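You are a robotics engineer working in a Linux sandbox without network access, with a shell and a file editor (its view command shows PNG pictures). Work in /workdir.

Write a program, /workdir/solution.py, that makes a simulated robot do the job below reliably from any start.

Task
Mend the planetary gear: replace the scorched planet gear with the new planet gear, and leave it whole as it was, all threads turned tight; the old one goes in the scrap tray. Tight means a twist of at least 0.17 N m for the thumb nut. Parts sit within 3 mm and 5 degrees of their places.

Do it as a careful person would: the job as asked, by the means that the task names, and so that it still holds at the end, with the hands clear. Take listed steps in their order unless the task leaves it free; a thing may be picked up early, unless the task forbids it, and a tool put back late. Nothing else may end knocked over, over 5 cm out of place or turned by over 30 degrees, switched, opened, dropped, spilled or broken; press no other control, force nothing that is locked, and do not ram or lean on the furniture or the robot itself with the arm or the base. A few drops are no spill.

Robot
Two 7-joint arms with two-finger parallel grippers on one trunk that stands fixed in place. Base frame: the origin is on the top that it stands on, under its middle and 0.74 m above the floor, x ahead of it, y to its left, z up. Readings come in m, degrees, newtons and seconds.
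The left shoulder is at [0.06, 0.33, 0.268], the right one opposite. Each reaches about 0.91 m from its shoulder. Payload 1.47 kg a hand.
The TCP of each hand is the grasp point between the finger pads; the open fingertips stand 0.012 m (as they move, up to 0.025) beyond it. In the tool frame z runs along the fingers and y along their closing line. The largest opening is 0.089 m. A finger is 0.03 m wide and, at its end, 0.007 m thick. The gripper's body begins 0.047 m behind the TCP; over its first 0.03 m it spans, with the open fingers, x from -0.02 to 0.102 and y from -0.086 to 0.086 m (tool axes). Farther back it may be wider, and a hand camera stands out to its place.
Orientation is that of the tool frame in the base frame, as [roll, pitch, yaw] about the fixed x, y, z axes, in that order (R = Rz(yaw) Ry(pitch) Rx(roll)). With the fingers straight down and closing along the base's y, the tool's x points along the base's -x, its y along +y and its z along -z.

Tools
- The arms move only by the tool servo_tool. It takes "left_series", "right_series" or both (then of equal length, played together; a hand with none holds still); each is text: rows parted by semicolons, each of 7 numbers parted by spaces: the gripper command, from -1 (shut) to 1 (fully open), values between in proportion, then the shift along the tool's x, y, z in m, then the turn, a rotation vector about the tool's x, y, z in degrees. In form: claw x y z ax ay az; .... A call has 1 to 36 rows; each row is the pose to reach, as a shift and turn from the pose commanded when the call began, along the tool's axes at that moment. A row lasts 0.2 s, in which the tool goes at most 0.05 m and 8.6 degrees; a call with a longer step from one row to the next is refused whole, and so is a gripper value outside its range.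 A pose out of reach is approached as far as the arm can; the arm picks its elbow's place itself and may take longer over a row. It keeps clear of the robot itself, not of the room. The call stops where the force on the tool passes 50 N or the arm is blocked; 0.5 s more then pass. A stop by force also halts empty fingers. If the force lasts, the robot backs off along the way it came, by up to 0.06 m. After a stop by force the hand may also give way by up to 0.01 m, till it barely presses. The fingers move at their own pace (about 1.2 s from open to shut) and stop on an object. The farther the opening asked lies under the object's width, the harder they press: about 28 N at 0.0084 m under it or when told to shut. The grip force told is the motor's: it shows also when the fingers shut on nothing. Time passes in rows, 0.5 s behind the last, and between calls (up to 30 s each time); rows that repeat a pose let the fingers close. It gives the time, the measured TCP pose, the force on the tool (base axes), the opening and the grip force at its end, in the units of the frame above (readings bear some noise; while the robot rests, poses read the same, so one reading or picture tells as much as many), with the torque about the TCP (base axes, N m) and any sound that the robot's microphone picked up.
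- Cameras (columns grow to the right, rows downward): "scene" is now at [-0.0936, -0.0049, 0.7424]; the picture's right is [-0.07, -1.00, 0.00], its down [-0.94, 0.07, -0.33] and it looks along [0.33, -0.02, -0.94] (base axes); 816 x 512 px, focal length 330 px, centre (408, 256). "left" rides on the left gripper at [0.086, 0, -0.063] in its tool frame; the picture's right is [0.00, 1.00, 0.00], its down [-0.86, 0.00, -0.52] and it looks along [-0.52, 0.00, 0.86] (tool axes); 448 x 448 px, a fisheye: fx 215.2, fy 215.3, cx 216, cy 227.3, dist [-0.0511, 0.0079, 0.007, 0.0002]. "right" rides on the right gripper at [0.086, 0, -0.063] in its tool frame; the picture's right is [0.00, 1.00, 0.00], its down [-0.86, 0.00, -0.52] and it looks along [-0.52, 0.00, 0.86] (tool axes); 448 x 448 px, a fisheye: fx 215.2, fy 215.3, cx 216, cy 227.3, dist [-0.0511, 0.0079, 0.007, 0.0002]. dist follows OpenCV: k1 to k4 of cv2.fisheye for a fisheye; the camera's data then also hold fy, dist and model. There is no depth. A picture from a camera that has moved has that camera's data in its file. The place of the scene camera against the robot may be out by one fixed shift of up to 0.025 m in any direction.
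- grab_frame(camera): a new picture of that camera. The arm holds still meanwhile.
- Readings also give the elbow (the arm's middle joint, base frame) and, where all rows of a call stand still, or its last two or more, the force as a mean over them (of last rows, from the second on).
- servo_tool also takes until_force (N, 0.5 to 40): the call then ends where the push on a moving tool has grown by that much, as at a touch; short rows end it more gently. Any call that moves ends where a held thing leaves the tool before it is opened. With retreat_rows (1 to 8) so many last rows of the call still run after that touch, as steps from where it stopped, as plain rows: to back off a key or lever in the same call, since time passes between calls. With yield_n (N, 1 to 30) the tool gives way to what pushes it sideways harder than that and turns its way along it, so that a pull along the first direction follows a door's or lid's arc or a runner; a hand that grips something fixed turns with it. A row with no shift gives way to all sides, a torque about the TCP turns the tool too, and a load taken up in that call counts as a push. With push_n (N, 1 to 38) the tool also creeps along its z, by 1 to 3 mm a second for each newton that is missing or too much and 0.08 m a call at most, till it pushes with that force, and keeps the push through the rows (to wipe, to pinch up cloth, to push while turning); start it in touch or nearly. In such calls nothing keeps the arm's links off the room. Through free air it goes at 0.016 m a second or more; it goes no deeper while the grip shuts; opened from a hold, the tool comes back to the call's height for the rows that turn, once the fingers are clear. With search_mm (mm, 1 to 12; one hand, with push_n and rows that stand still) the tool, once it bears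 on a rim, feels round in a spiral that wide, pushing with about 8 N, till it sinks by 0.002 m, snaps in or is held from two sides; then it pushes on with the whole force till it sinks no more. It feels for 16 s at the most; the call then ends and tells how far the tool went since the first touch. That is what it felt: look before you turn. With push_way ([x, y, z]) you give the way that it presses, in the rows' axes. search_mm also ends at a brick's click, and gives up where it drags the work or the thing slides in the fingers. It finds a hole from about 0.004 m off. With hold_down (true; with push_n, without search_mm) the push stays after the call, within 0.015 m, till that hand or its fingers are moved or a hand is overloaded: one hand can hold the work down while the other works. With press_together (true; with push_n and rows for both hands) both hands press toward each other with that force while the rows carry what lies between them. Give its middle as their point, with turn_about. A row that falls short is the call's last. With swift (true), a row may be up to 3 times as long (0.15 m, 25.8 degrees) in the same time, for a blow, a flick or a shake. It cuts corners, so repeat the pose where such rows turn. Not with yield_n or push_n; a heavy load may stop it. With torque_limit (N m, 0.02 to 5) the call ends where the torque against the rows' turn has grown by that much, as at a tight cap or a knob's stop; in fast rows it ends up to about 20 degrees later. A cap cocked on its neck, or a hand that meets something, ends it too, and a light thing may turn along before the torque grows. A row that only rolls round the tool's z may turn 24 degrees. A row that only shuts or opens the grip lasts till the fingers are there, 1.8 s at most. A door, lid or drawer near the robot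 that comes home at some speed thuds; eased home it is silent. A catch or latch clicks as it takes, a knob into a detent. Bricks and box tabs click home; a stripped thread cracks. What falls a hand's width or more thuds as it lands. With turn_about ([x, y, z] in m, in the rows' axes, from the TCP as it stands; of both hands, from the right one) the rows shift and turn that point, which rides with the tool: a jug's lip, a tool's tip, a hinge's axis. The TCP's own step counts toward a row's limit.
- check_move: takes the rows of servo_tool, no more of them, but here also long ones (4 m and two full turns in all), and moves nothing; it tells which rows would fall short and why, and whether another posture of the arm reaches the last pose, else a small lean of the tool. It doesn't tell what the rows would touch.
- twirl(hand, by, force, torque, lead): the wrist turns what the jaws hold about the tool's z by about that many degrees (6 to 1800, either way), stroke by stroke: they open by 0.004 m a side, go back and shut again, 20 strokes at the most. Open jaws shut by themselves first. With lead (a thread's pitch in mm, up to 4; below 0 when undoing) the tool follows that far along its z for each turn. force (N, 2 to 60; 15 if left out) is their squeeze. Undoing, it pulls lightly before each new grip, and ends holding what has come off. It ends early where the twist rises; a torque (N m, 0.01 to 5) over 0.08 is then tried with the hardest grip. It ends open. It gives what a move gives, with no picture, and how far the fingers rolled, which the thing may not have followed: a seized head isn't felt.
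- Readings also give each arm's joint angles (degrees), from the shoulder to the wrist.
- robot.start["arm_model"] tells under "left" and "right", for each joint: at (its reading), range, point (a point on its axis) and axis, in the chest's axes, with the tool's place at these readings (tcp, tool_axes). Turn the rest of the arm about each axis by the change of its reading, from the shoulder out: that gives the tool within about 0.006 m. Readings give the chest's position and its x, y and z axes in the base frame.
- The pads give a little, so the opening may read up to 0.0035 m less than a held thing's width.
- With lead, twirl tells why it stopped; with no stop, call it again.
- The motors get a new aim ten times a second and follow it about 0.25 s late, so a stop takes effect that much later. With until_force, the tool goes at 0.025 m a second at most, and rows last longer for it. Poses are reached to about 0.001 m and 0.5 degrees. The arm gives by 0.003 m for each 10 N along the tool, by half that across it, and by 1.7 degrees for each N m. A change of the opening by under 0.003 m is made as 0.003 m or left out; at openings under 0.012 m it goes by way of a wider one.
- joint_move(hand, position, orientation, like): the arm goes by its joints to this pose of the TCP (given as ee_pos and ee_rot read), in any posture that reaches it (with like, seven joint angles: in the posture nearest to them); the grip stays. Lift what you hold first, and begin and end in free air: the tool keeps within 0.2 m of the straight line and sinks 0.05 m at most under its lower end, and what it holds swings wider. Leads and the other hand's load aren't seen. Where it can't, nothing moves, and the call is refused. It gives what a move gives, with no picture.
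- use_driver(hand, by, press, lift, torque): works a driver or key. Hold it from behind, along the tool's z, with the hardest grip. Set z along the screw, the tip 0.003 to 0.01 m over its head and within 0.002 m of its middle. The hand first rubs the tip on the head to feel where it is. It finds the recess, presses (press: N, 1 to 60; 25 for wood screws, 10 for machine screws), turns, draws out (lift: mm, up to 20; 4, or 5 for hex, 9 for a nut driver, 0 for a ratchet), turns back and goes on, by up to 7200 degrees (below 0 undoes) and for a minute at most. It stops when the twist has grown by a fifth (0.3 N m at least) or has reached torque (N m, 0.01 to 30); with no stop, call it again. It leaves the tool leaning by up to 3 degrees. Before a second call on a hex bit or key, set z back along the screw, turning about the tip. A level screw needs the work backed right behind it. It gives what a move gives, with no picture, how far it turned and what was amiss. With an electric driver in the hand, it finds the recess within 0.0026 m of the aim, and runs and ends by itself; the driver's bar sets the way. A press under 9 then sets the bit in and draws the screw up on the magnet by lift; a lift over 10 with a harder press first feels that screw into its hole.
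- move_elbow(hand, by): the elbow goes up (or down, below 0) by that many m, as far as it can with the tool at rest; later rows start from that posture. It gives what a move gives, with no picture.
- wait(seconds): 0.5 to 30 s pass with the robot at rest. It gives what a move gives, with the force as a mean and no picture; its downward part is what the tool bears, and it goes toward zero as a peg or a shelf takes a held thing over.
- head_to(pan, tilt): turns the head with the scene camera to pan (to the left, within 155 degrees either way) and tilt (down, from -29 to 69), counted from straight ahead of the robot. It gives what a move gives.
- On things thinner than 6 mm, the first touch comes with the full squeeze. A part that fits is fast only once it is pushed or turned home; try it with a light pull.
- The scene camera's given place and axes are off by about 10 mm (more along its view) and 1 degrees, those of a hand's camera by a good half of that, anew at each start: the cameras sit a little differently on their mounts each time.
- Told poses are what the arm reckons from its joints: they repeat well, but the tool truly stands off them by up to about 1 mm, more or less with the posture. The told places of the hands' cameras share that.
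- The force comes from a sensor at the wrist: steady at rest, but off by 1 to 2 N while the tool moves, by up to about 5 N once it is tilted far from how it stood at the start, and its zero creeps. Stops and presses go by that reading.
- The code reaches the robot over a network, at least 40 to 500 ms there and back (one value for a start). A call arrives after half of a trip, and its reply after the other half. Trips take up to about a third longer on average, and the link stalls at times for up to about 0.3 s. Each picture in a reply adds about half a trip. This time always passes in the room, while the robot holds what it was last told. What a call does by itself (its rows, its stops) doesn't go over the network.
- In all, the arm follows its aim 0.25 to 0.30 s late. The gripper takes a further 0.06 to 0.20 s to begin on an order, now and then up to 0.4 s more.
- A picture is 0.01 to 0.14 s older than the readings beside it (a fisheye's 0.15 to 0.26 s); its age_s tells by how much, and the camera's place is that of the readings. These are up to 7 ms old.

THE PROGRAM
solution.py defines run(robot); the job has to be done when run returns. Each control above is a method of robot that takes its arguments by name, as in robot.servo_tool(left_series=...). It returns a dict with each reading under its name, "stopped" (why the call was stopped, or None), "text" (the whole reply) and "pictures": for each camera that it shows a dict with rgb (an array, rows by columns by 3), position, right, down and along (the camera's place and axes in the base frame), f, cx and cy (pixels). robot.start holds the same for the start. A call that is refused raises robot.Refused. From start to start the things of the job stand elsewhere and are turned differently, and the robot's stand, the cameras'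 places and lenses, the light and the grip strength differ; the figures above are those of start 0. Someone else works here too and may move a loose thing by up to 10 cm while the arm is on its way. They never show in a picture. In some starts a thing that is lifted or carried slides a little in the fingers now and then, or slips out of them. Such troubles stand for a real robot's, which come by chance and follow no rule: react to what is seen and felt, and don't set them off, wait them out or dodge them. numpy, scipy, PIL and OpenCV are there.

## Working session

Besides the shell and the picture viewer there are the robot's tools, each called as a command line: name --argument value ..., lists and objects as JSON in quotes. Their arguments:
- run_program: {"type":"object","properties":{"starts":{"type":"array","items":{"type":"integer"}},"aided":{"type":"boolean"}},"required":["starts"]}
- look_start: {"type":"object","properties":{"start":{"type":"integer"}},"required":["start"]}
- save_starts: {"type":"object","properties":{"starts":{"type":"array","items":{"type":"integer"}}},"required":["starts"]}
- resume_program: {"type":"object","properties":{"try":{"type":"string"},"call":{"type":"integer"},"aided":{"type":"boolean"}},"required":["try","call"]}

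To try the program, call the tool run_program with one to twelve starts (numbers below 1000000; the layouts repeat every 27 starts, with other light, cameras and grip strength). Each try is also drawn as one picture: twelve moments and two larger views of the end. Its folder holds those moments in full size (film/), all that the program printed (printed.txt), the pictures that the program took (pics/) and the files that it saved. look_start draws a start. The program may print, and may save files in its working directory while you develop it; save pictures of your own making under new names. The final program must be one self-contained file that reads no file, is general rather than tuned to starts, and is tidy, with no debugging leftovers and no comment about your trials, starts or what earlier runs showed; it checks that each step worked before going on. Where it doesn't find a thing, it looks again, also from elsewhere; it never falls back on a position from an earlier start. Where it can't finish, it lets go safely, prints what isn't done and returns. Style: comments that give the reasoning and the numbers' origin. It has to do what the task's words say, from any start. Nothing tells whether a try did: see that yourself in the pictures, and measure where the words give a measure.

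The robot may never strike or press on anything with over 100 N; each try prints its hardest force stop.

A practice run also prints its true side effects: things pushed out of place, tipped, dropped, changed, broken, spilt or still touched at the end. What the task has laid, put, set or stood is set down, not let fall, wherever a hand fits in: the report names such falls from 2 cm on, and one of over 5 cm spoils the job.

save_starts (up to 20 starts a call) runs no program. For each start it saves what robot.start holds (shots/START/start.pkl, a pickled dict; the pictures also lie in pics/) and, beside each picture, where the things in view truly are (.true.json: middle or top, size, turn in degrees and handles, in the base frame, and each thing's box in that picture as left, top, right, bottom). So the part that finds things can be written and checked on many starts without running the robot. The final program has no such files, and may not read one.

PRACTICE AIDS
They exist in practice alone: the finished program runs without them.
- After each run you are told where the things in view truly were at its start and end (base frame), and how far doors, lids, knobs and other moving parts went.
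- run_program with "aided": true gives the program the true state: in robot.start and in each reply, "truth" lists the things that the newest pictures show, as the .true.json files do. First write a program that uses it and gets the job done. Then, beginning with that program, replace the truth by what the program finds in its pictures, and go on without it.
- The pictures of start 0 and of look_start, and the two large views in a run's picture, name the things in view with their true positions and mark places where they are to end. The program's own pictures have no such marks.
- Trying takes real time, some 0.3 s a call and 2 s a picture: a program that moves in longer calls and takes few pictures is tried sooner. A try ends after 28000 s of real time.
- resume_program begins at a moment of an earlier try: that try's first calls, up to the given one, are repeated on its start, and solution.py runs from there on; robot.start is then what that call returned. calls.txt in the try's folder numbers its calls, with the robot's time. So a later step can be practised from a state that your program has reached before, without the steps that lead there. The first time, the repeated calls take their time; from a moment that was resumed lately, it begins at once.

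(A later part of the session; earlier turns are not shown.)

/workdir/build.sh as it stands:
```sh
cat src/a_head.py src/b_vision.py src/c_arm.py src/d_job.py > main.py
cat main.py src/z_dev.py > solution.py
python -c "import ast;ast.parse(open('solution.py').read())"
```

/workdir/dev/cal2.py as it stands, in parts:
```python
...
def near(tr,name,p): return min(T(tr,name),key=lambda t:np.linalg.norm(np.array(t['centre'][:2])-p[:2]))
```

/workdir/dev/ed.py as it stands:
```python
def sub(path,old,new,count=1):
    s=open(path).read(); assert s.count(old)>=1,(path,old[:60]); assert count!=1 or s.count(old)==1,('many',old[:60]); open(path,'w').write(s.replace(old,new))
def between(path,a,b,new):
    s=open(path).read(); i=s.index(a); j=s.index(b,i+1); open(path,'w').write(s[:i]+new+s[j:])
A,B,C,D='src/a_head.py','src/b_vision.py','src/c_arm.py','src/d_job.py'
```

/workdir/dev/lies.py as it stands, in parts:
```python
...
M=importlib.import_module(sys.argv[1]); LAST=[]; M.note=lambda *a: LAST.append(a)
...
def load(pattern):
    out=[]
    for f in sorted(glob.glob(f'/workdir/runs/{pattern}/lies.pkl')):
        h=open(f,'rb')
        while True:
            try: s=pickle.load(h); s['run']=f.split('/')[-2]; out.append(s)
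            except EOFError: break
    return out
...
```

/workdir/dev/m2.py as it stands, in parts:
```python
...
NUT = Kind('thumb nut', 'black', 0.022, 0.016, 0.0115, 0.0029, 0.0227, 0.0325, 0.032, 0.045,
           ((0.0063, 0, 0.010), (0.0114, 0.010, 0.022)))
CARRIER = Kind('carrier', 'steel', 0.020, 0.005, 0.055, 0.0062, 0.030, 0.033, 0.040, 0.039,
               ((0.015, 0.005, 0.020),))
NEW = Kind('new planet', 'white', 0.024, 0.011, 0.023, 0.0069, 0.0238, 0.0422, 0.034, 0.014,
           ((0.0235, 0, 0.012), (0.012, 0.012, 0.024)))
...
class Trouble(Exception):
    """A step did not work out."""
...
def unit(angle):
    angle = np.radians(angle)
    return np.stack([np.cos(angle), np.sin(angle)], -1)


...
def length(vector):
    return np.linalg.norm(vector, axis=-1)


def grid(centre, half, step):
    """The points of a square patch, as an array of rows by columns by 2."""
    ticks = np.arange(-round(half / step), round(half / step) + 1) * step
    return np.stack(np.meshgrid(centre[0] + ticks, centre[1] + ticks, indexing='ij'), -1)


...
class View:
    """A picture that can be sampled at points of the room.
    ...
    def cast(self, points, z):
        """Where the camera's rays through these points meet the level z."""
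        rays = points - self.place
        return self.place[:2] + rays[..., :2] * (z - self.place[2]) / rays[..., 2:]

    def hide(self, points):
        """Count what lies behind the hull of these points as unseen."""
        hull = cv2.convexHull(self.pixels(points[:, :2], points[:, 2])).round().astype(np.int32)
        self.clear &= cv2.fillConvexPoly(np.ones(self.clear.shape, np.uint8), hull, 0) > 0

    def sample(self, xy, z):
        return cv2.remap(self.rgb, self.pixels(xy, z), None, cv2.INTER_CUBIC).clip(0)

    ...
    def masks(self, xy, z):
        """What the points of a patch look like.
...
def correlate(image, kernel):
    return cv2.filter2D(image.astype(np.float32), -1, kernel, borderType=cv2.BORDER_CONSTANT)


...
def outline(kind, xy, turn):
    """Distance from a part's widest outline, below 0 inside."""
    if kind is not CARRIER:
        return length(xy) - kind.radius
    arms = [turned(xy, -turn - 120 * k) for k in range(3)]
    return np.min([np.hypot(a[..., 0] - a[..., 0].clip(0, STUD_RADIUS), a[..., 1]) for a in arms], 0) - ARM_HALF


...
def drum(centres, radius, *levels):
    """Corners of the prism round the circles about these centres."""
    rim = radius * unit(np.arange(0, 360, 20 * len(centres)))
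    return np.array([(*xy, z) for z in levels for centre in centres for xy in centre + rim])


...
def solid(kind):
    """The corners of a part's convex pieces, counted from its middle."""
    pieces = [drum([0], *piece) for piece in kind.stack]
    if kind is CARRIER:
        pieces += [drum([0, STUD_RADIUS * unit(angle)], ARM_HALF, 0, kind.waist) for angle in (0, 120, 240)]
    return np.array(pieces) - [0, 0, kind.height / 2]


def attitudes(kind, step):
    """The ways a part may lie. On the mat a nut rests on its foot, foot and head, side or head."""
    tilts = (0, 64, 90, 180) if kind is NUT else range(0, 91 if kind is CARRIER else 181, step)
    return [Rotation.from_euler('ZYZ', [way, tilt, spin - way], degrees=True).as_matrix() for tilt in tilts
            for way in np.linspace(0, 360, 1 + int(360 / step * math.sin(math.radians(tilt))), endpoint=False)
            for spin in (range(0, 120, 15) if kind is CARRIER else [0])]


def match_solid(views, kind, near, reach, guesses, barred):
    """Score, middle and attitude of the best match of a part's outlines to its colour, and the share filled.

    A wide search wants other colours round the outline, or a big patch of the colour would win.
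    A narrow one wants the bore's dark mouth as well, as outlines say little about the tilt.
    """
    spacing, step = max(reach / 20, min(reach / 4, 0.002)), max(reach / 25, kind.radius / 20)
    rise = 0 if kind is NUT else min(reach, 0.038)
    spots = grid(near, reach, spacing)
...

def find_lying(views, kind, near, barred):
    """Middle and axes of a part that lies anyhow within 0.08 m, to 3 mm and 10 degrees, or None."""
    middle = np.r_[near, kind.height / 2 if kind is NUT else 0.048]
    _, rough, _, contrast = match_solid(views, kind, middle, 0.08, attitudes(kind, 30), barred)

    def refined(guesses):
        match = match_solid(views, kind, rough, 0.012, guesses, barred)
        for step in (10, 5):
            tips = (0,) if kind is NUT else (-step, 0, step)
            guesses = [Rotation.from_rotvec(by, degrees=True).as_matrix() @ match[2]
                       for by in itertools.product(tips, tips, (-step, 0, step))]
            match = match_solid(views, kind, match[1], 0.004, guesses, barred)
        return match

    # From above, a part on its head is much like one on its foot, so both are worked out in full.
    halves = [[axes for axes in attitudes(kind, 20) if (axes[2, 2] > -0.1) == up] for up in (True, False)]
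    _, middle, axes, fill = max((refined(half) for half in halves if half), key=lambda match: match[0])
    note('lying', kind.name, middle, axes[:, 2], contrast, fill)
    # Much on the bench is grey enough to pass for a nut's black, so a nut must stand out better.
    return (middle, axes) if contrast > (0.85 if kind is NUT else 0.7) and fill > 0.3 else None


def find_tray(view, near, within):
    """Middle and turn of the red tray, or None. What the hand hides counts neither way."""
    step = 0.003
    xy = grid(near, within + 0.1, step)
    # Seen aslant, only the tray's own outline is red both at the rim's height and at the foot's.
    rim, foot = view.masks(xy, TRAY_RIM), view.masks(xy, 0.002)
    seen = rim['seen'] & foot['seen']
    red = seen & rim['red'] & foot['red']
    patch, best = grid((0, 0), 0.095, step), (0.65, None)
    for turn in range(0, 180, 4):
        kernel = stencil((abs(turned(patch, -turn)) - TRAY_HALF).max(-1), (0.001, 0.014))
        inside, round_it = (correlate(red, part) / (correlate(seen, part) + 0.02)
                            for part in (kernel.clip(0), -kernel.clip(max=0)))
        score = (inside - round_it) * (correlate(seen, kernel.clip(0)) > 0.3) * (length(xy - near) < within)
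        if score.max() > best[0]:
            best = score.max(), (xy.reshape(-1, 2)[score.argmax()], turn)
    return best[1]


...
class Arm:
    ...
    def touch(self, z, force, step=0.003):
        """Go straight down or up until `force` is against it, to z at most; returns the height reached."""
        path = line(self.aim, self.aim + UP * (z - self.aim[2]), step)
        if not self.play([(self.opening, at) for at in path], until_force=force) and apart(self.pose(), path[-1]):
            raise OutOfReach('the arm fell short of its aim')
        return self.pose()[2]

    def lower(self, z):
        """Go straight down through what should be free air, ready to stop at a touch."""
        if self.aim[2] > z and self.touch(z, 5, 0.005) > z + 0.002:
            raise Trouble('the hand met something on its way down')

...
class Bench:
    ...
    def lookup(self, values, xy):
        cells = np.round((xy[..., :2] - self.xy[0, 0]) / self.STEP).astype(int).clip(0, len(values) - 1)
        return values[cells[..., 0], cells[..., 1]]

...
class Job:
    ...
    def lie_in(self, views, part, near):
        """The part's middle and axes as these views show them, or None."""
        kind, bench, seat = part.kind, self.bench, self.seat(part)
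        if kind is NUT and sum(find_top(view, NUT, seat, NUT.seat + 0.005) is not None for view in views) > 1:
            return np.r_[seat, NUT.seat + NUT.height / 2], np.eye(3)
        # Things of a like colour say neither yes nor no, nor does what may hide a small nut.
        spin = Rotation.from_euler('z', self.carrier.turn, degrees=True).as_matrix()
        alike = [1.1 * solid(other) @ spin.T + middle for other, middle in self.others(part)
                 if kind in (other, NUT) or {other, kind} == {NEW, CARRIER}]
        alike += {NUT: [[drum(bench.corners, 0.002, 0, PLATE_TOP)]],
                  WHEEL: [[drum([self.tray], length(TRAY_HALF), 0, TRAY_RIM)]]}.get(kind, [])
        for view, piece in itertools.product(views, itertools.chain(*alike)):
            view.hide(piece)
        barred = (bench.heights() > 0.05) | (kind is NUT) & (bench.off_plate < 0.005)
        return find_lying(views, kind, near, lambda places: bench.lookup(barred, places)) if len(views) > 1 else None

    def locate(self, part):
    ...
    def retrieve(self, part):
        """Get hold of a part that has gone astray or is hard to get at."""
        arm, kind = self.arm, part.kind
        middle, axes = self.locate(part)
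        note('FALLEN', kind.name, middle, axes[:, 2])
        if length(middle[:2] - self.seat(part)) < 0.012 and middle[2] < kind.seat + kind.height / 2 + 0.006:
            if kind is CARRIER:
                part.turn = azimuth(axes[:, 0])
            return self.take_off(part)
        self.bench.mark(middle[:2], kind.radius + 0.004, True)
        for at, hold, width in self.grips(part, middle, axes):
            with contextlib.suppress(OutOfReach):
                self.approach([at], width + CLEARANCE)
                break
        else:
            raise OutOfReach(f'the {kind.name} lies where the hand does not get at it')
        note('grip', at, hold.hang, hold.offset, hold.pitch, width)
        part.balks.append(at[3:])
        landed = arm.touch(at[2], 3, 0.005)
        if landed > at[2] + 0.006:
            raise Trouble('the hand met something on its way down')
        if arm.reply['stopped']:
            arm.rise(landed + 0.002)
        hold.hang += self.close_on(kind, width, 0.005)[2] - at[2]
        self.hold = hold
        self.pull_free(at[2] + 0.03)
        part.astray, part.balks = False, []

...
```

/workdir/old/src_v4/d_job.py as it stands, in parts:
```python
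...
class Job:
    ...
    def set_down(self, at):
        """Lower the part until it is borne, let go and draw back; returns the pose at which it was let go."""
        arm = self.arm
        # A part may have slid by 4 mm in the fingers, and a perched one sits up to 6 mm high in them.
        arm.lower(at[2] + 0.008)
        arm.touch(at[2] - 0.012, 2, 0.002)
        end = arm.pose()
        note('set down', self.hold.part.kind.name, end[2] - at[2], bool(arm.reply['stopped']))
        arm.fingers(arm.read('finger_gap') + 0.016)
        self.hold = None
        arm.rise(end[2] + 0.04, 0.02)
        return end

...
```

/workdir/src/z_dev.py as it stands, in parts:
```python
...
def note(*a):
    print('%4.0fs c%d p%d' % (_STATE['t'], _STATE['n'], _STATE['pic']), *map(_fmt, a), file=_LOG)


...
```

```bash
cd /workdir && diff old/src_v4/b_vision.py src/b_vision.py; cat dev/lies.py; cat dev/cmp.py; cat dev/toss.sh; cat dev/toss.py; cat dev/tsum.sh; nproc
```

```text
328c328
<     """The middle and attitude at which a part's outlines cover its colour best, and how well, up to 1.
---
>     """Score, middle and attitude of the best match of a part's outlines to its colour, and the share filled.
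349,350c349,351
<         # Low down, a nut's wall mirrors the mat and looks like any shadow, so shade counts neither way.
<         against = ~masks[kind.colour] & ~(masks['shade'] & (kind is NUT))
---
>         # Low down, a nut's wall mirrors the mat and looks like any shadow, so shade counts neither way;
>         # nor does grey for the white planet, whose bore and walls may be dark.
>         against = ~masks[kind.colour] & ~(masks['shade'] & (kind is NUT) | masks['black'] & (kind is NEW))
354a356,357
>     # Things come to rest as low as they can, so in a narrow search each mm of height costs 0.8 % of the outline.
>     height = 8 * (reach < 0.02) * places[..., 2] * len(views) * math.pi * (max(kind.stack)[0] / step) ** 2
370c373
<         score = np.where(off_limits | (places[..., 2] + points[..., 2].min() < -0.002), -np.inf, fill + bore)
---
>         score = np.where(off_limits | (places[..., 2] + points[..., 2].min() < -0.001), -np.inf, fill + bore - height)
373c376
<     return best[1:]
---
>     return best
379,385c382,395
<     middle, axes, contrast = match_solid(views, kind, middle, 0.08, attitudes(kind, 30), barred)
<     middle, axes, fill = match_solid(views, kind, middle, 0.012, attitudes(kind, 20), barred)
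<     for step in (10, 5):
<         tips = (0,) if kind is NUT else (-step, 0, step)
<         guesses = [Rotation.from_rotvec(by, degrees=True).as_matrix() @ axes
<                   for by in itertools.product(tips, tips, (-step, 0, step))]
<         middle, axes, fill = match_solid(views, kind, middle, 0.004, guesses, barred)
---
>     _, rough, _, contrast = match_solid(views, kind, middle, 0.08, attitudes(kind, 30), barred)
> 
>     def refined(guesses):
>         match = match_solid(views, kind, rough, 0.012, guesses, barred)
>         for step in (10, 5):
>             tips = (0,) if kind is NUT else (-step, 0, step)
>             guesses = [Rotation.from_rotvec(by, degrees=True).as_matrix() @ match[2]
>                        for by in itertools.product(tips, tips, (-step, 0, step))]
>             match = match_solid(views, kind, match[1], 0.004, guesses, barred)
>         return match
> 
>     # From above, a part on its head is much like one on its foot, so both are worked out in full.
>     halves = [[axes for axes in attitudes(kind, 20) if (axes[2, 2] > -0.1) == up] for up in (True, False)]
>     _, middle, axes, fill = max((refined(half) for half in halves if half), key=lambda match: match[0])
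"""find_lying on the views that toss runs saved."""
import sys,pickle,glob,time; sys.path[:0]=['/workdir','/workdir/dev']
import numpy as np, importlib
from multiprocessing import Pool
M=importlib.import_module(sys.argv[1]); LAST=[]; M.note=lambda *a: LAST.append(a)
KINDS={k.name:k for k in (M.WHEEL,M.NUT,M.CARRIER,M.NEW,M.OLD)}
def load(pattern):
    out=[]
    for f in sorted(glob.glob(f'/workdir/runs/{pattern}/lies.pkl')):
        h=open(f,'rb')
        while True:
            try: s=pickle.load(h); s['run']=f.split('/')[-2]; out.append(s)
            except EOFError: break
    return out
def one(a):
    s,sel=a; kind=KINDS[s['name']]; views=[]
    for pic,place,axes,mat,clear in [s['views'][k] for k in sel if k<len(s['views'])]:
        v=M.View(pic,mat=mat); v.place,v.axes,v.clear=place,axes,clear.copy(); views.append(v)
    job=M.Job.__new__(M.Job); b=job.bench=M.Bench.__new__(M.Bench)
    xy0,h,b.off_plate,b.corners,job.tray,turn=s['bench']; b.xy=M.grid(xy0+0.48,0.48,0.004); b.heights=lambda *a:h
    job.carrier=M.Part(M.CARRIER,turn=turn); job.others=lambda p:[(KINDS[n],m) for n,m in s['others']]; job.seat=lambda p:np.array([9.,9])
    class A: pass
    job.arms=[A(),A()]; job.arms[0].base=np.array([.06,.33]); job.arms[1].base=np.array([.06,-.33]); job.arm=A(); job.arm.centre=xy0+0.48; b.centre=job.arm.centre
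    LAST.clear(); t0=time.time(); r=job.lie_in(views,M.Part(kind),s['near'])
    if not LAST: return None
    _,_,c,ax,con,fill=LAST[-1][:6]; t=min(s['truth'],key=lambda t:np.linalg.norm(t[0][:2]-s['near']),default=(np.full(3,9.),0))
    return dict(run=s['run'],pic=s['pic'],n=len(views),err=(c-t[0])*1e3,z=t[0][2],tilt=np.degrees(np.arccos(np.clip(ax[2],-1,1))),true=t[1],con=con,fill=fill,ok=r is not None,far=np.linalg.norm(t[0][:2]-s['near']),dt=time.time()-t0,c=c)
if __name__=='__main__':
    S=[s for s in load(sys.argv[2]) if s['name']==sys.argv[3]]
    sel=eval(sys.argv[4]) if len(sys.argv)>4 else (0,1,2)
    R=[r for r in Pool().map(one,[(s,sel) for s in S]) if r]
    near=[r for r in R if r['far']<0.07]; far=[r for r in R if r['far']>0.11]
    E=np.array([r['err'] for r in near]); T=np.array([abs(r['tilt']-r['true']) for r in near])
    print(len(near),'near: dz mean %.1f |xy| med %.1f max %.1f tilt med %.1f 90%% %.1f max %.1f; con min %.2f fill min %.2f  %.1fs'%(E[:,2].mean(),np.median(np.hypot(*E[:,:2].T)),np.hypot(*E[:,:2].T).max(),np.median(T),np.percentile(T,90),T.max(),min(r['con'] for r in near),min(r['fill'] for r in near),np.mean([r['dt'] for r in near])))
    for r in near:
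        if abs(r['tilt']-r['true'])>11 or np.abs(r['err']).max()>3.1 or not r['ok']: print('  ',r['run'],r['pic'],'n',r['n'],'err',np.round(r['err']),'z %.3f tilt %.0f true %.0f con %.2f fill %.2f'%(r['z'],r['tilt'],r['true'],r['con'],r['fill']),r['ok'])
    print(len(far),'far, accepted:',[(r['run'][4:],r['pic'],np.round(r['c'],2).tolist(),round(r['con'],2),round(r['fill'],2)) for r in far if r['ok'] and np.abs(r['err']).max()>15])
import sys,time,importlib; sys.path[:0]=['/workdir/dev','/workdir']
import numpy as np, pickle
from multiprocessing import Pool
from fallen import mkview
import main
S=pickle.load(open('/workdir/dev/samples.pkl','rb'))
def one(a):
    mod,s=a; M=importlib.import_module(mod); LAST=[]; M.note=lambda *a: LAST.append(a)
    KINDS={k.name:k for k in (M.WHEEL,M.NUT,M.CARRIER,M.NEW,M.OLD)}
    TN={'hand wheel':M.WHEEL,'thumb nut':M.NUT,'planet carrier':M.CARRIER,'scorched planet gear':M.OLD,'planet gear':M.NEW}
    kind=KINDS[s['name']]; c0=s['t'][:3]; views=[]
    for p in s['pics'][1:4]:
        v0=mkview(s,*p); v=M.View(v0.picture,mat=v0.mat); v.place,v.axes,v.clear=v0.place,v0.axes,v0.clear; views.append(v)
    for t in s['truth']:
        k=TN.get(t['name']); c=np.array(t.get('centre',[0,0,0]))
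        if k and k is not M.CARRIER and M.length(c-c0)>0.003 and (k is kind or {k,kind}<={M.NEW,M.CARRIER}):
            for v in views:
                for piece in M.solid(k): v.hide(piece*1.1+c)
        if t['name']=='scrap tray' and kind is M.WHEEL:
            for v in views: v.hide(M.drum([c[:2]],0.078,0,0.024))
    if kind is M.NUT:
        for v in views: v.hide(np.array([(*(s['centre']+0.092*np.array([a,b])),z) for a in(-1,1) for b in(-1,1) for z in(0,0.014)]))
    near=c0[:2]+np.random.default_rng(int(abs(c0[0])*1e5)).uniform(-.03,.03,2)
    r=M.find_lying(views,kind,near,lambda p:np.zeros(p.shape[:2],bool)); _,_,c,ax,con,fill=LAST[-1]
    return [*((c-c0)*1e3),np.degrees(np.arccos(np.clip(ax[2],-1,1)))-s['t'][3],r is not None]
for name in sys.argv[2:]:
    T=[s for s in S if s['name']==name and len(s['pics'])>3 and not(name=='thumb nut' and s['t'][2]>0.013)]
    for mod in sys.argv[1].split(','):
        R=np.array(Pool(2).map(one,[(mod,s) for s in T])); e=np.linalg.norm(R[:,:3],axis=1)
        if 'D' in __import__('os').environ:
            for s,r in zip(T,R): print('   r%3d z%2d tilt%3d'%(np.linalg.norm(s['t'][:2]-s['centre'])*1e3,s['t'][2]*1e3,s['t'][3]),np.round(r))
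        print(name,mod,len(T),'ok',int(R[:,4].sum()),'dz %.1f err med %.1f 90%% %.1f; >5mm %d; tilt med %.1f >15: %d'%(np.median(R[:,2]),np.median(e),np.percentile(e,90),(e>5).sum(),np.median(abs(R[:,3])),(abs(R[:,3])>15).sum()))
#!/bin/sh
sh build.sh; (cat main.py; echo; echo "import pickle"; echo "$1"; cat dev/toss.py src/z_dev.py) > solution.py; python -c "import ast;ast.parse(open('solution.py').read())"


# dev only: toss a loose part about and get it back on its foot
_locate0 = Job.locate
_NAMES = {WHEEL: 'hand wheel', NUT: 'thumb nut', CARRIER: 'planet carrier', OLD: 'scorched planet gear', NEW: 'planet gear'}
def _truth(job, part):
    others = [m for k, m in job.others(part) if k is part.kind]
    if part.kind is NEW and job.old.place is None: pass
    return [(np.array(t['centre']), t['tilt']) for t in job.arm.reply.get('truth', []) if t['name'] == _NAMES[part.kind]
            and all(length(np.array(t['centre']) - o) > 0.006 for o in others)]
def _locate(self, part):
    try:
        return _locate0(self, part)
    finally:
        note('TRUE', _truth(self, part))
Job.locate = _locate
_lie0 = Job.lie_in
def _lie(self, views, part, near):
    pickle.dump(dict(name=part.kind.name, near=near, truth=_truth(self, part), pic=_STATE['pic'], others=[(k.name, m) for k, m in self.others(part)],
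                     bench=(self.bench.xy[0, 0], self.bench.heights().astype(np.float32), self.bench.off_plate.astype(np.float32), self.bench.corners, self.tray, self.carrier.turn),
                     views=[(v.picture, v.place, v.axes, v.mat, v.clear.copy()) for v in views]), _LIES)
    _LIES.flush()
    return _lie0(self, views, part, near)
Job.lie_in = _lie
_LIES = open('lies.pkl', 'wb')


def run(robot):
    job = Job(robot)
    rng = np.random.default_rng(SEED + int(abs(robot.start['pictures']['scene']['position'][0]) * 1e7) % 100000)
    job.survey()
    if STRIP:
        for part in (job.wheel, *job.nuts, job.carrier)[:STRIP]:
            job.persist(job.stand_on_mat, part)
    for name in TOSSES:
        part = {'new': job.new, 'wheel': job.wheel, 'nut': job.nuts[0], 'carrier': job.carrier}[name]
        job.persist(lambda part: (job.stand_on_mat(part), job.pick_up(part)), part)
        arm = job.arm
        room = job.room(part)
        ok = (room > 0.03) & (length(job.bench.xy - arm.centre) < 0.19) & (job.bench.xy[..., 0] > 0.13) & (abs(job.bench.xy[..., 1]) < 0.17)
        spots = job.bench.xy[ok]
        for _ in range(40):
            xy = spots[rng.integers(len(spots))]
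            at = pose(xy, HEIGHT, rng.uniform(-100, 100), rng.uniform(*TILT))
            if job.bench.clashes([at], hand_points(0.04), job.heights(part))[0] > -0.02:
                continue
            path = through([arm.aim, pose(arm.aim, 0.15, *arm.aim[3:]), pose(at, 0.15, at[3]), pose(at, 0.15, *at[3:]), at])
            if arm.can(path):
                break
        else:
            note('NO TOSS')
            job.park()
            continue
        try:
            arm.follow(path)
        except Trouble as e:
            note('toss trouble', repr(e))
        note('TOSS', part.kind.name, at)
        arm.fingers(0.07)
        robot.wait(seconds=1.5)
        job.hold, part.place, part.astray = None, xy, True
        job.draw_back(part)
        t0 = _STATE['t']
        try:
            job.persist(job.stand_on_mat, part)
            note('RIGHTED', _STATE['t'] - t0, _truth(job, part))
        except Exception as e:
            note('FAILED', repr(e))
            break
    job.leave()
#!/bin/sh
for d in runs/$1; do echo "== $d"; grep -h "TOSS\|FALLEN\|TRUE\|grip \|MISHAP\|set down\|RIGHTED\|FAILED\|CRASH\|STOPPED" $d/log.txt | sed 's/^ *[0-9]*s c[0-9]* //; s/new planet //; s/hand wheel //; s/thumb nut //; s/0\.0000/0/g; s/\(\.[0-9][0-9][0-9]\)[0-9]/\1/g; s/Astray(.the is not seen to stand where it was put.)/notseen/' | awk '{p=$1; $1=""; if ($2=="TOSS") printf "\n%s TOSS",p; else if ($2=="FALLEN") printf "\n  %s%s",p,$0; else printf " |%s",$0} END{print ""}' | cut -c1-260; done
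2
```

```bash
cd /workdir && cat > /tmp/e1.py <<'EOF'
import sys; sys.path.insert(0,'dev')
from ed import *
sub(B,'''def match_solid(views, kind, near, reach, guesses, barred):''','''def match_solid(views, kind, near, reach, guesses, barred, on_mat=False):''')
sub(B,'''        # Low down, a nut's wall mirrors the mat and looks like any shadow, so shade counts neither way;
        # nor does grey for the white planet, whose bore and walls may be dark.
        against = ~masks[kind.colour] & ~(masks['shade'] & (kind is NUT) | masks['black'] & (kind is NEW))
''','''        # Low down, a nut's wall mirrors the mat and looks like any shadow, so shade counts neither way.
        # Nor does grey on the open mat, where it may be the white planet's bore or its shaded side.
        unsure = masks['shade'] & (kind is NUT) | masks['black'] & (kind is NEW and on_mat)
        against = ~masks[kind.colour] & ~unsure
''')
sub(B,'''    # Things come to rest as low as they can, so in a narrow search each mm of height costs 0.8 % of the outline.
    height = 8 * (reach < 0.02) * places''','''    # On the mat things come to rest as low as they can, so each mm of height costs 0.8 % of the outline.
    height = 8 * on_mat * places''')
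sub(B,'''points[..., 2].min() < -0.001)''','''points[..., 2].min() < -0.002)''')
between(B,'def find_lying(','def find_tray(','''def find_lying(views, kind, near, barred, off_plate):
    """Middle and axes of a part that lies anyhow within 0.08 m, to 3 mm and 10 degrees, or None."""
    middle = np.r_[near, kind.height / 2 if kind is NUT else 0.048]
    _, rough, _, contrast = match_solid(views, kind, middle, 0.08, attitudes(kind, 30), barred)
    on_mat = off_plate(rough)

    def refined(guesses):
        match = match_solid(views, kind, rough, 0.012, guesses, barred, on_mat)
        for step in (10, 5):
            tips = (0,) if kind is NUT else (-step, 0, step)
            guesses = [Rotation.from_rotvec(by, degrees=True).as_matrix() @ match[2]
                       for by in itertools.product(tips, tips, (-step, 0, step))]
            match = match_solid(views, kind, match[1], 0.004, guesses, barred, on_mat)
        return match

    # A part that lies on its head on the mat is much like one on its foot, so both are worked out in full.
    groups = [[axes for axes in attitudes(kind, 20) if (on_mat and axes[2, 2] < -0.1) == upturned]
              for upturned in (False, True)]
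    _, middle, axes, fill = max((refined(group) for group in groups if group), key=lambda match: match[0])
    note('lying', kind.name, middle, axes[:, 2], contrast, fill)
    # Much on the bench is grey enough to pass for a nut's black, so a nut must stand out better.
    return (middle, axes) if contrast > (0.85 if kind is NUT else 0.7) and fill > 0.3 else None


''')
sub(D,'''        return find_lying(views, kind, near, lambda places: bench.lookup(barred, places)) if len(views) > 1 else None
''','''        return find_lying(views, kind, near, lambda places: bench.lookup(barred, places),
                          lambda place: bench.lookup(bench.off_plate, place) > 0) if len(views) > 1 else None
''')
sub('dev/cmp.py','''r=M.find_lying(views,kind,near,lambda p:np.zeros(p.shape[:2],bool));''','''r=M.find_lying(views,kind,near,lambda p:np.zeros(p.shape[:2],bool),*([lambda p:np.abs(p[:2]-s['centre']).max()>0.095] if mod!='m0' else []));''')
EOF
python /tmp/e1.py && sh build.sh && (time python dev/lies.py main '031_*' 'new planet') 2>&1 | tail -20
```

```text
42 near: dz mean -0.6 |xy| med 0.9 max 2.1 tilt med 2.7 90% 5.0 max 10.0; con min 0.70 fill min 0.65  2.3s
0 far, accepted: []

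real	0m58.421s
user	1m42.126s
sys	0m0.606s
```

```bash
cd /workdir && (time python dev/cmp.py m0,main 'new planet' 'hand wheel' 'scorched planet' 'thumb nut' 'carrier') 2>&1 | tail -20
```

```text
new planet m0 14 ok 14 dz 1.5 err med 1.8 90% 2.5; >5mm 0; tilt med 2.9 >15: 0
new planet main 14 ok 14 dz 1.0 err med 1.8 90% 2.4; >5mm 0; tilt med 2.5 >15: 0
hand wheel m0 16 ok 16 dz -1.0 err med 1.5 90% 7.4; >5mm 5; tilt med 6.9 >15: 5
hand wheel main 16 ok 16 dz -1.5 err med 1.9 90% 7.4; >5mm 5; tilt med 7.9 >15: 5
scorched planet m0 9 ok 8 dz -0.0 err med 5.6 90% 8.3; >5mm 5; tilt med 40.0 >15: 5
scorched planet main 9 ok 8 dz -0.0 err med 5.6 90% 8.3; >5mm 5; tilt med 40.0 >15: 5
thumb nut m0 18 ok 18 dz 0.0 err med 1.0 90% 1.7; >5mm 0; tilt med 0.0 >15: 1
thumb nut main 18 ok 18 dz 0.0 err med 1.0 90% 1.7; >5mm 0; tilt med 0.0 >15: 1
carrier m0 9 ok 9 dz -0.0 err med 12.0 90% 27.4; >5mm 9; tilt med 3.0 >15: 1
carrier main 9 ok 9 dz -0.0 err med 12.0 90% 27.9; >5mm 9; tilt med 3.0 >15: 1

real	2m13.811s
user	3m56.264s
sys	0m2.743s
```

```bash
cd /workdir && cat >> dev/lies.py <<'EOF'
    print('con', sorted((round(r['con'],2),int(r['true'])) for r in near)[:14]); print('far con', sorted((round(r['con'],2),round(r['fill'],2)) for r in far)[-14:])
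EOF
python dev/lies.py main '031_*' 'new planet'; ls runs/*/lies.pkl
```

```text
42 near: dz mean -0.6 |xy| med 0.9 max 2.1 tilt med 2.7 90% 5.0 max 10.0; con min 0.70 fill min 0.65  2.2s
0 far, accepted: []
con [(np.float64(0.7), 0), (np.float64(0.7), 0), (np.float64(0.72), 0), (np.float64(0.77), 0), (np.float64(0.78), 0), (np.float64(0.78), 0), (np.float64(0.8), 0), (np.float64(0.84), 0), (np.float64(0.86), 0), (np.float64(0.88), 0), (np.float64(0.88), 0), (np.float64(0.88), 0), (np.float64(0.91), 0), (np.float64(0.91), 0)]
far con []
runs/031_start32/lies.pkl
runs/031_start37/lies.pkl
runs/031_start41/lies.pkl
runs/031_start44/lies.pkl
runs/031_start50/lies.pkl
runs/031_start62/lies.pkl
```

```bash
cd /workdir && cat > /tmp/lowcon.py <<'EOF'
import sys; sys.argv=['x','main']; sys.path[:0]=['/workdir/dev','/workdir']
import lies, numpy as np, cv2
from multiprocessing import Pool
M=lies.M
S=[s for s in lies.load('031_*') if s['name']=='new planet']
R=Pool(2).map(lies.one,[(s,(0,1,2)) for s in S])
rows=[]
for s,r in sorted([x for x in zip(S,R) if x[1]],key=lambda x:x[1]['con'])[:4]:
    print(r['run'],r['pic'],r['con'],r['fill'],r['c'])
    ims=[]
    for pic,place,axes,mat,clear in s['views']:
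        v=M.View(pic,mat=mat); v.place,v.axes,v.clear=place,axes,clear.copy()
        xy=M.grid(r['c'][:2],0.06,0.0008); m=v.masks(xy,0.012); im=v.sample(xy,0.012).clip(0,255).astype(np.uint8)
        k=np.dstack([m['white']*255,m['mat']*120+m['white']*255,m['black']*200+m['white']*55]).clip(0,255).astype(np.uint8)*m['seen'][...,None]
        ims+= [im,k]
    while len(ims)<6: ims.append(np.zeros_like(ims[0]))
    rows.append(np.hstack(ims))
cv2.imwrite('/tmp/low.png',np.vstack(rows)[...,::-1])
EOF
python /tmp/lowcon.py
```

```text
031_start62 46 0.700257147427263 0.7211744613299087 [0.23850693 0.18106902 0.012     ]
031_start62 43 0.7036003586341595 0.7098810409782361 [0.23850693 0.18006902 0.012     ]
031_start62 49 0.7190079471982759 0.7098726029829545 [0.23850693 0.18006902 0.011     ]
031_start44 40 0.7670002140410959 0.7171109753423495 [0.317176   0.11426834 0.011     ]
```

View /tmp/low.png

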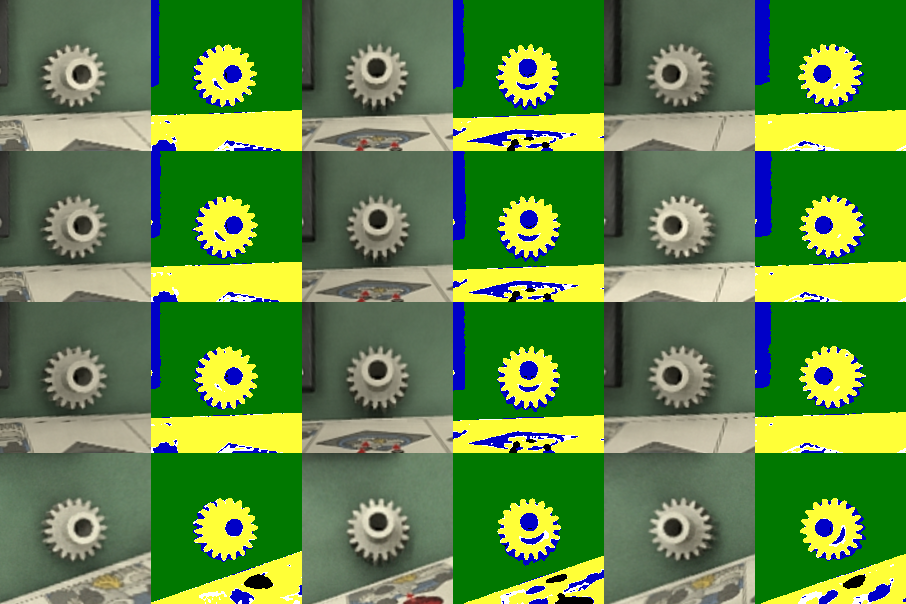

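```bash
cd /workdir && cat > /tmp/e2.py <<'EOF'
import sys; sys.path.insert(0,'dev')
from ed import *
between(B,'def match_solid(','def find_tray(','''def match_solid(views, kind, near, reach, guesses, barred, on_mat=False, alone=False):
    """Score, middle and attitude of the best match of a part's outlines to its colour, and the share filled.

    alone asks for other colours round the outline, or a big patch of the colour would win. Without it
    the bore's dark mouth counts as well, as outlines say little about the tilt.
    """
    spacing, step = max(reach / 20, min(reach / 4, 0.002)), max(reach / 25, kind.radius / 20)
    rise = 0 if kind is NUT else min(reach, 0.038)
    spots = grid(near, reach, spacing)
    places = np.concatenate([np.dstack([spots, np.full(spots.shape[:2], z)])
                             for z in near[2] + np.arange(-rise, rise + spacing / 2, spacing)])
    xy, half = grid(near, kind.radius + 0.02 + 1.5 * reach, step), round((kind.radius + 0.016) / step)

    def shadow(view, pieces):
        image = np.zeros((2 * half + 1,) * 2, np.uint8)
        for piece in (view.cast(near + pieces, near[2]) - near[:2]) / step + half:
            cv2.fillConvexPoly(image, cv2.convexHull((8 * piece[:, ::-1]).astype(np.int32)), 1, shift=3)
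        return image

    sights = []
    for view in views:
        masks = view.masks(xy, near[2])
        # Low down, a nut's wall mirrors the mat and looks like any shadow, so shade counts neither way.
        # Nor does grey on the open mat, where it may be the white planet's bore or its shaded side.
        unsure = masks['shade'] & (kind is NUT) | masks['black'] & (kind is NEW and on_mat)
        colour = np.where(masks[kind.colour], 1., unsure - 1.) * masks['seen']
        cells = ((view.cast(places, near[2]) - xy[0, 0]) / step)[..., ::-1].astype(np.float32)
        sights.append((view, colour, np.log(view.sample(xy, near[2]).mean(-1) + 8), cells))
    pieces, off_limits, best = solid(kind), barred(places), (-np.inf, near, guesses[0], -1)
    # On the mat things come to rest as low as they can, so each mm of height costs 0.8 % of the outline.
    height = 8 * on_mat * places[..., 2] * len(views) * math.pi * (max(kind.stack)[0] / step) ** 2
    for axes in guesses:
        points, fill, bore, area = pieces @ axes.T, 0, 0, 0
        for view, colour, brightness, cells in sights:
            shape = shadow(view, points)
            kernel, area = shape.astype(np.float32), area + shape.sum()
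            if alone:
                band = ndimage.binary_dilation(shape, iterations=round(0.009 / step)) & ~ndimage.binary_dilation(shape)
                kernel -= band * (shape.sum() / band.sum())
            elif kind.bore:
                level = np.sign(axes[:, 2] @ (view.place - near)) * kind.height / 2
                mouth, face = (shadow(view, [drum([0], radius, level) @ axes.T])
                               for radius in (kind.bore, kind.bore + 0.0035))
                contrast = correlate(brightness, (face - mouth) / max((face - mouth).sum(), 1) - mouth / mouth.sum())
                bore += 6 * mouth.sum() * cv2.remap(contrast.clip(max=0.7), cells, None, cv2.INTER_LINEAR)
            fill += cv2.remap(correlate(colour, kernel), cells, None, cv2.INTER_LINEAR)
        score = np.where(off_limits | (places[..., 2] + points[..., 2].min() < -0.002), -np.inf, fill + bore - height)
        if score.max() > best[0]:
            best = score.max(), places.reshape(-1, 3)[score.argmax()], axes, fill.flat[score.argmax()] / area
    return best


def find_lying(views, kind, near, barred, off_plate):
    """Middle and axes of a part that lies anyhow within 0.08 m, to 3 mm and 10 degrees, or None."""
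    middle = np.r_[near, kind.height / 2 if kind is NUT else 0.048]
    _, rough, _, coarse = match_solid(views, kind, middle, 0.08, attitudes(kind, 30), barred, alone=True)
    on_mat = off_plate(rough)

    def refined(guesses):
        match = match_solid(views, kind, rough, 0.012, guesses, barred, on_mat)
        for step in (10, 5):
            tips = (0,) if kind is NUT else (-step, 0, step)
            guesses = [Rotation.from_rotvec(by, degrees=True).as_matrix() @ match[2]
                       for by in itertools.product(tips, tips, (-step, 0, step))]
            match = match_solid(views, kind, match[1], 0.004, guesses, barred, on_mat)
        return match

    # A part that lies on its head on the mat is much like one on its foot, so both are worked out in full.
    groups = [[axes for axes in attitudes(kind, 20) if (on_mat and axes[2, 2] < -0.1) == upturned]
              for upturned in (False, True)]
    _, middle, axes, fill = max((refined(group) for group in groups if group), key=lambda match: match[0])
    contrast = match_solid(views, kind, middle, 0.002, [axes], barred, alone=True)[3]
    note('lying', kind.name, middle, axes[:, 2], contrast, fill, coarse)
    # Much on the bench is grey enough to pass for a nut's black, so a nut must stand out better.
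    return (middle, axes) if contrast > (0.85 if kind is NUT else 0.7) and fill > 0.3 else None


''')
sub('dev/cmp.py','''_,_,c,ax,con,fill=LAST[-1]''','''_,_,c,ax,con,fill=LAST[-1][:6]; coarse=LAST[-1][-1]''')
sub('dev/cmp.py','''r is not None]''','''r is not None,con,fill,coarse]''')
sub('dev/cmp.py','''        print(name,mod,''','''        print('   fine',np.round(np.sort(R[:,5]),2),'fill',np.round(np.sort(R[:,6])[:4],2),'coarse',np.round(np.sort(R[:,7])[:5],2))
        print(name,mod,''')
EOF
python /tmp/e2.py && sh build.sh && cat > dev/neg.py <<'EOF'
"""false positives: the true part is hidden, the search is centred here and there."""
import sys; sys.argv=['x','main']+sys.argv[1:]; sys.path[:0]=['/workdir/dev','/workdir']
import lies, numpy as np, copy
from multiprocessing import Pool
M=lies.M
def one(a):
    s,name,k=a; s=dict(s); t=min(s['truth'],key=lambda t:np.linalg.norm(t[0][:2]-s['near']))
    vs=[]
    for pic,place,axes,mat,clear in s['views']:
        v=M.View(pic,mat=mat); v.place,v.axes,v.clear=place,axes,clear.copy()
        if name==s['name']: v.hide(M.drum([t[0][:2]],0.03,0,t[0][2]+0.025))
        vs.append((pic,place,axes,mat,v.clear))
    s['views']=vs
    if name!=s['name']: s['others']=[(n,m) for n,m in s['others']]+[(s['name'],t[0])]
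    s['name']=name; s['near']=s['near']+0.06*M.unit(k*100.)
    r=lies.one((s,(0,1,2)))
    return r and (round(float(r['con']),2),round(float(r['fill']),2),round(float(lies.LAST[-1][-1]),2),r['run'][4:],r['pic'],np.round(r['c'],3).tolist())
S=[s for s in lies.load(sys.argv[2]) if s['truth']]
for name in sys.argv[3:]:
    R=sorted([r for r in Pool(2).map(one,[(s,name,k) for k,s in enumerate(S)]) if r],reverse=True)
    print(name,len(R)); [print('  ',r) for r in R[:6]]
EOF
python dev/lies.py main '031_*' 'new planet'; python dev/neg.py '031_*' 'new planet' 'hand wheel' 'thumb nut' carrier; python dev/cmp.py main 'new planet' 'hand wheel' 'scorched planet' 'thumb nut' 'carrier'
```

```text
42 near: dz mean -0.6 |xy| med 0.9 max 2.1 tilt med 2.7 90% 5.0 max 10.0; con min 1.39 fill min 0.64  2.3s
0 far, accepted: []
con [(np.float64(1.39), 0), (np.float64(1.42), 0), (np.float64(1.43), 0), (np.float64(1.43), 0), (np.float64(1.46), 0), (np.float64(1.46), 0), (np.float64(1.46), 0), (np.float64(1.47), 0), (np.float64(1.47), 0), (np.float64(1.47), 0), (np.float64(1.47), 0), (np.float64(1.48), 0), (np.float64(1.48), 0), (np.float64(1.48), 0)]
far con []
new planet 44
   (0.6, -0.02, 0.63, 'start62', 40, [0.201, 0.038, 0.034])
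   (0.52, -0.03, 0.53, 'start37', 34, [0.169, -0.025, 0.035])
   (0.49, -0.01, 0.61, 'start62', 49, [0.2, 0.038, 0.034])
   (0.49, -0.02, 0.6, 'start50', 34, [0.2, 0.037, 0.034])
   (0.48, -0.03, 0.64, 'start62', 29, [0.2, 0.033, 0.037])
   (0.37, 0.77, 0.56, 'start62', 26, [0.338, -0.091, 0.081])
hand wheel 44
   (0.93, -0.08, 0.8, 'start50', 37, [0.391, 0.16, 0.048])
   (0.74, -0.28, 0.46, 'start44', 34, [0.467, 0.174, 0.062])
   (0.59, -0.11, 0.51, 'start62', 40, [0.31, 0.096, 0.038])
   (0.57, -0.01, 0.45, 'start32', 49, [0.159, 0.057, 0.098])
   (0.54, -0.0, 0.45, 'start32', 29, [0.163, 0.161, 0.098])
   (0.53, -0.0, 0.44, 'start44', 26, [0.226, 0.125, 0.098])
thumb nut 44
   (0.65, 0.14, 0.77, 'start50', 37, [0.366, 0.136, 0.011])
   (0.63, 0.18, 0.7, 'start62', 43, [0.306, 0.179, 0.011])
   (0.6, 0.64, 0.7, 'start62', 26, [0.315, -0.069, 0.011])
   (0.58, 0.72, 0.68, 'start50', 45, [0.376, 0.002, 0.011])
   (0.57, 0.61, 0.69, 'start62', 57, [0.311, -0.065, 0.011])
   (0.55, 0.44, 0.77, 'start62', 29, [0.306, -0.035, 0.011])
carrier 44
   (0.72, 0.34, 0.73, 'start62', 57, [0.297, -0.09, 0.019])
   (0.7, 0.37, 0.72, 'start62', 26, [0.298, -0.09, 0.016])
   (0.7, 0.33, 0.66, 'start62', 32, [0.28, -0.087, 0.022])
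   (0.63, 0.37, 0.54, 'start50', 48, [0.342, 0.027, 0.022])
   (0.59, 0.38, 0.69, 'start50', 45, [0.341, 0.027, 0.023])
   (0.58, 0.29, 0.64, 'start62', 29, [0.276, -0.08, 0.022])
   fine [1.13 1.28 1.29 1.29 1.31 1.32 1.32 1.37 1.41 1.45 1.46 1.48 1.62 1.78] fill [0.4  0.43 0.51 0.51] coarse [0.94 0.94 0.98 1.12 1.13]
new planet main 14 ok 14 dz 1.0 err med 1.8 90% 2.4; >5mm 0; tilt med 2.5 >15: 0
   fine [1.37 1.43 1.67 1.73 1.75 1.77 1.79 1.8  1.89 1.92 1.93 1.93 1.93 1.94 1.95 1.96] fill [0.7  0.72 0.75 0.79] coarse [0.74 0.88 0.92 1.13 1.14]
hand wheel main 16 ok 16 dz -1.5 err med 1.9 90% 7.4; >5mm 5; tilt med 7.9 >15: 5
   fine [1.34 1.44 1.5  1.57 1.58 1.6  1.66 1.67 1.67] fill [0.35 0.46 0.55 0.58] coarse [0.63 0.81 0.88 0.94 0.96]
scorched planet main 9 ok 9 dz -0.0 err med 5.6 90% 8.3; >5mm 5; tilt med 40.0 >15: 5
   fine [1.43 1.43 1.46 1.53 1.53 1.54 1.63 1.65 1.67 1.68 1.68 1.69 1.69 1.72 1.75 1.76 1.77 1.81] fill [0.65 0.69 0.7  0.7 ] coarse [1.05 1.06 1.14 1.18 1.2 ]
thumb nut main 18 ok 18 dz 0.0 err med 1.0 90% 1.7; >5mm 0; tilt med 0.0 >15: 1
   fine [0.74 1.02 1.07 1.07 1.25 1.31 1.35 1.47 1.53] fill [0.41 0.42 0.42 0.54] coarse [0.79 0.79 0.85 0.89 0.93]
carrier main 9 ok 9 dz -0.0 err med 12.0 90% 27.9; >5mm 9; tilt med 3.0 >15: 1
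```

```bash
cd /workdir && cat > /tmp/e3.py <<'EOF'
import sys; sys.path.insert(0,'dev')
from ed import *
between(B,'def find_lying(','def find_tray(','''def refine_lie(views, kind, rough, guesses, barred, on_mat):
    """The best match near a rough one, in ever finer steps."""
    match = match_solid(views, kind, rough, 0.012, guesses, barred, on_mat)
    for step in (10, 5):
        tips = (0,) if kind is NUT else (-step, 0, step)
        guesses = [Rotation.from_rotvec(by, degrees=True).as_matrix() @ match[2]
                   for by in itertools.product(tips, tips, (-step, 0, step))]
        match = match_solid(views, kind, match[1], 0.004, guesses, barred, on_mat)
    return match


def find_lying(views, kind, near, barred, off_plate):
    """Middle and axes of a part that lies anyhow within 0.08 m, to 3 mm and 10 degrees, or None."""
    start, duds = np.r_[near, kind.height / 2 if kind is NUT else 0.048], []

    def ruled_out(places):
        return np.any([barred(places)] + [length(places[..., :2] - dud) < 0.025 for dud in duds], 0)

    for _ in range(3):
        _, rough, _, contrast = match_solid(views, kind, start, 0.08, attitudes(kind, 30), ruled_out, alone=True)
        if contrast < 0.5:
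            break
        on_mat = off_plate(rough)
        # A part that lies on its head on the mat is much like one on its foot, so both are worked out in full.
        groups = [[axes for axes in attitudes(kind, 20) if (on_mat and axes[2, 2] < -0.1) == upturned]
                  for upturned in (False, True)]
        _, middle, axes, fill = max((refine_lie(views, kind, rough, group, barred, on_mat)
                                     for group in groups if group), key=lambda match: match[0])
        coarse = contrast
        contrast = match_solid(views, kind, middle, 0.002, [axes], barred, alone=True)[3]
        note('lying', kind.name, middle, axes[:, 2], contrast, fill, coarse)
        # A perfect outline has a contrast of 2, and the corner of a big patch 0.75. The carrier mirrors the mat.
        if contrast > (0.73 if kind is CARRIER else 0.9) and fill > 0.3:
            return middle, axes
        duds.append(rough[:2])
    return None


''')
sub(B,'''        coarse = contrast
''','')
sub(B,'contrast, fill, coarse)','contrast, fill)')
# retrieve: no false touches in free air
sub(D,'''        landed = arm.touch(at[2], 3, 0.005)
        if landed > at[2] + 0.006:
            raise Trouble('the hand met something on its way down')
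''','''        arm.lower(at[2] + 0.008)
        landed = arm.touch(at[2], 3, 0.002)
        if landed > at[2] + 0.006:
            raise Trouble('the hand met something on its way down')
''')
EOF
python /tmp/e3.py && sh build.sh && python dev/lies.py main '031_*' 'new planet'; python dev/neg.py '031_*' 'new planet' 'thumb nut' carrier; python dev/cmp.py main 'new planet' 'hand wheel' 'scorched planet' 'thumb nut' 'carrier' | grep -v fine
```

```text
42 near: dz mean -0.6 |xy| med 0.9 max 2.1 tilt med 2.7 90% 5.0 max 10.0; con min 1.39 fill min 0.64  2.5s
0 far, accepted: []
con [(np.float64(1.39), 0), (np.float64(1.42), 0), (np.float64(1.43), 0), (np.float64(1.43), 0), (np.float64(1.46), 0), (np.float64(1.46), 0), (np.float64(1.46), 0), (np.float64(1.47), 0), (np.float64(1.47), 0), (np.float64(1.47), 0), (np.float64(1.47), 0), (np.float64(1.48), 0), (np.float64(1.48), 0), (np.float64(1.48), 0)]
far con []
new planet 44
   (0.66, -0.04, -0.04, 'start44', 48, [0.2, 0.035, 0.033])
   (0.65, 0.76, 0.76, 'start62', 29, [0.295, 0.036, 0.015])
   (0.64, 0.54, 0.54, 'start62', 57, [0.301, -0.092, 0.013])
   (0.59, 0.72, 0.72, 'start62', 18, [0.095, -0.303, 0.015])
   (0.57, -0.02, -0.02, 'start41', 32, [0.166, 0.027, 0.033])
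   (0.52, -0.03, -0.03, 'start37', 34, [0.169, -0.025, 0.035])
thumb nut 12
   (0.62, 0.56, 0.56, 'start62', 29, [0.308, -0.072, 0.011])
   (0.58, 0.12, 0.12, 'start62', 43, [0.302, 0.285, 0.011])
   (0.58, -0.14, -0.14, 'start44', 37, [0.37, 0.185, 0.011])
   (0.57, 0.61, 0.61, 'start62', 57, [0.311, -0.065, 0.011])
   (0.53, -0.01, -0.01, 'start50', 45, [0.404, 0.096, 0.011])
   (0.52, 0.04, 0.04, 'start50', 37, [0.38, 0.181, 0.011])
carrier 17
   (0.7, 0.33, 0.33, 'start62', 32, [0.28, -0.087, 0.022])
   (0.63, 0.37, 0.37, 'start50', 48, [0.342, 0.027, 0.022])
   (0.56, 0.72, 0.72, 'start50', 45, [0.369, 0.071, 0.034])
   (0.55, 0.8, 0.8, 'start62', 26, [0.342, -0.086, 0.106])
   (0.53, 0.93, 0.93, 'start44', 37, [0.389, 0.097, 0.034])
   (0.52, 0.9, 0.9, 'start62', 40, [0.297, 0.125, 0.031])
new planet main 14 ok 14 dz 1.0 err med 1.8 90% 2.4; >5mm 0; tilt med 2.5 >15: 0
hand wheel main 16 ok 16 dz -1.5 err med 1.9 90% 7.4; >5mm 5; tilt med 7.9 >15: 5
scorched planet main 9 ok 9 dz -0.0 err med 5.6 90% 8.3; >5mm 5; tilt med 40.0 >15: 5
thumb nut main 18 ok 18 dz 0.0 err med 1.0 90% 1.7; >5mm 0; tilt med 0.0 >15: 1
carrier main 9 ok 9 dz -0.0 err med 12.0 90% 27.9; >5mm 9; tilt med 3.0 >15: 1
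```

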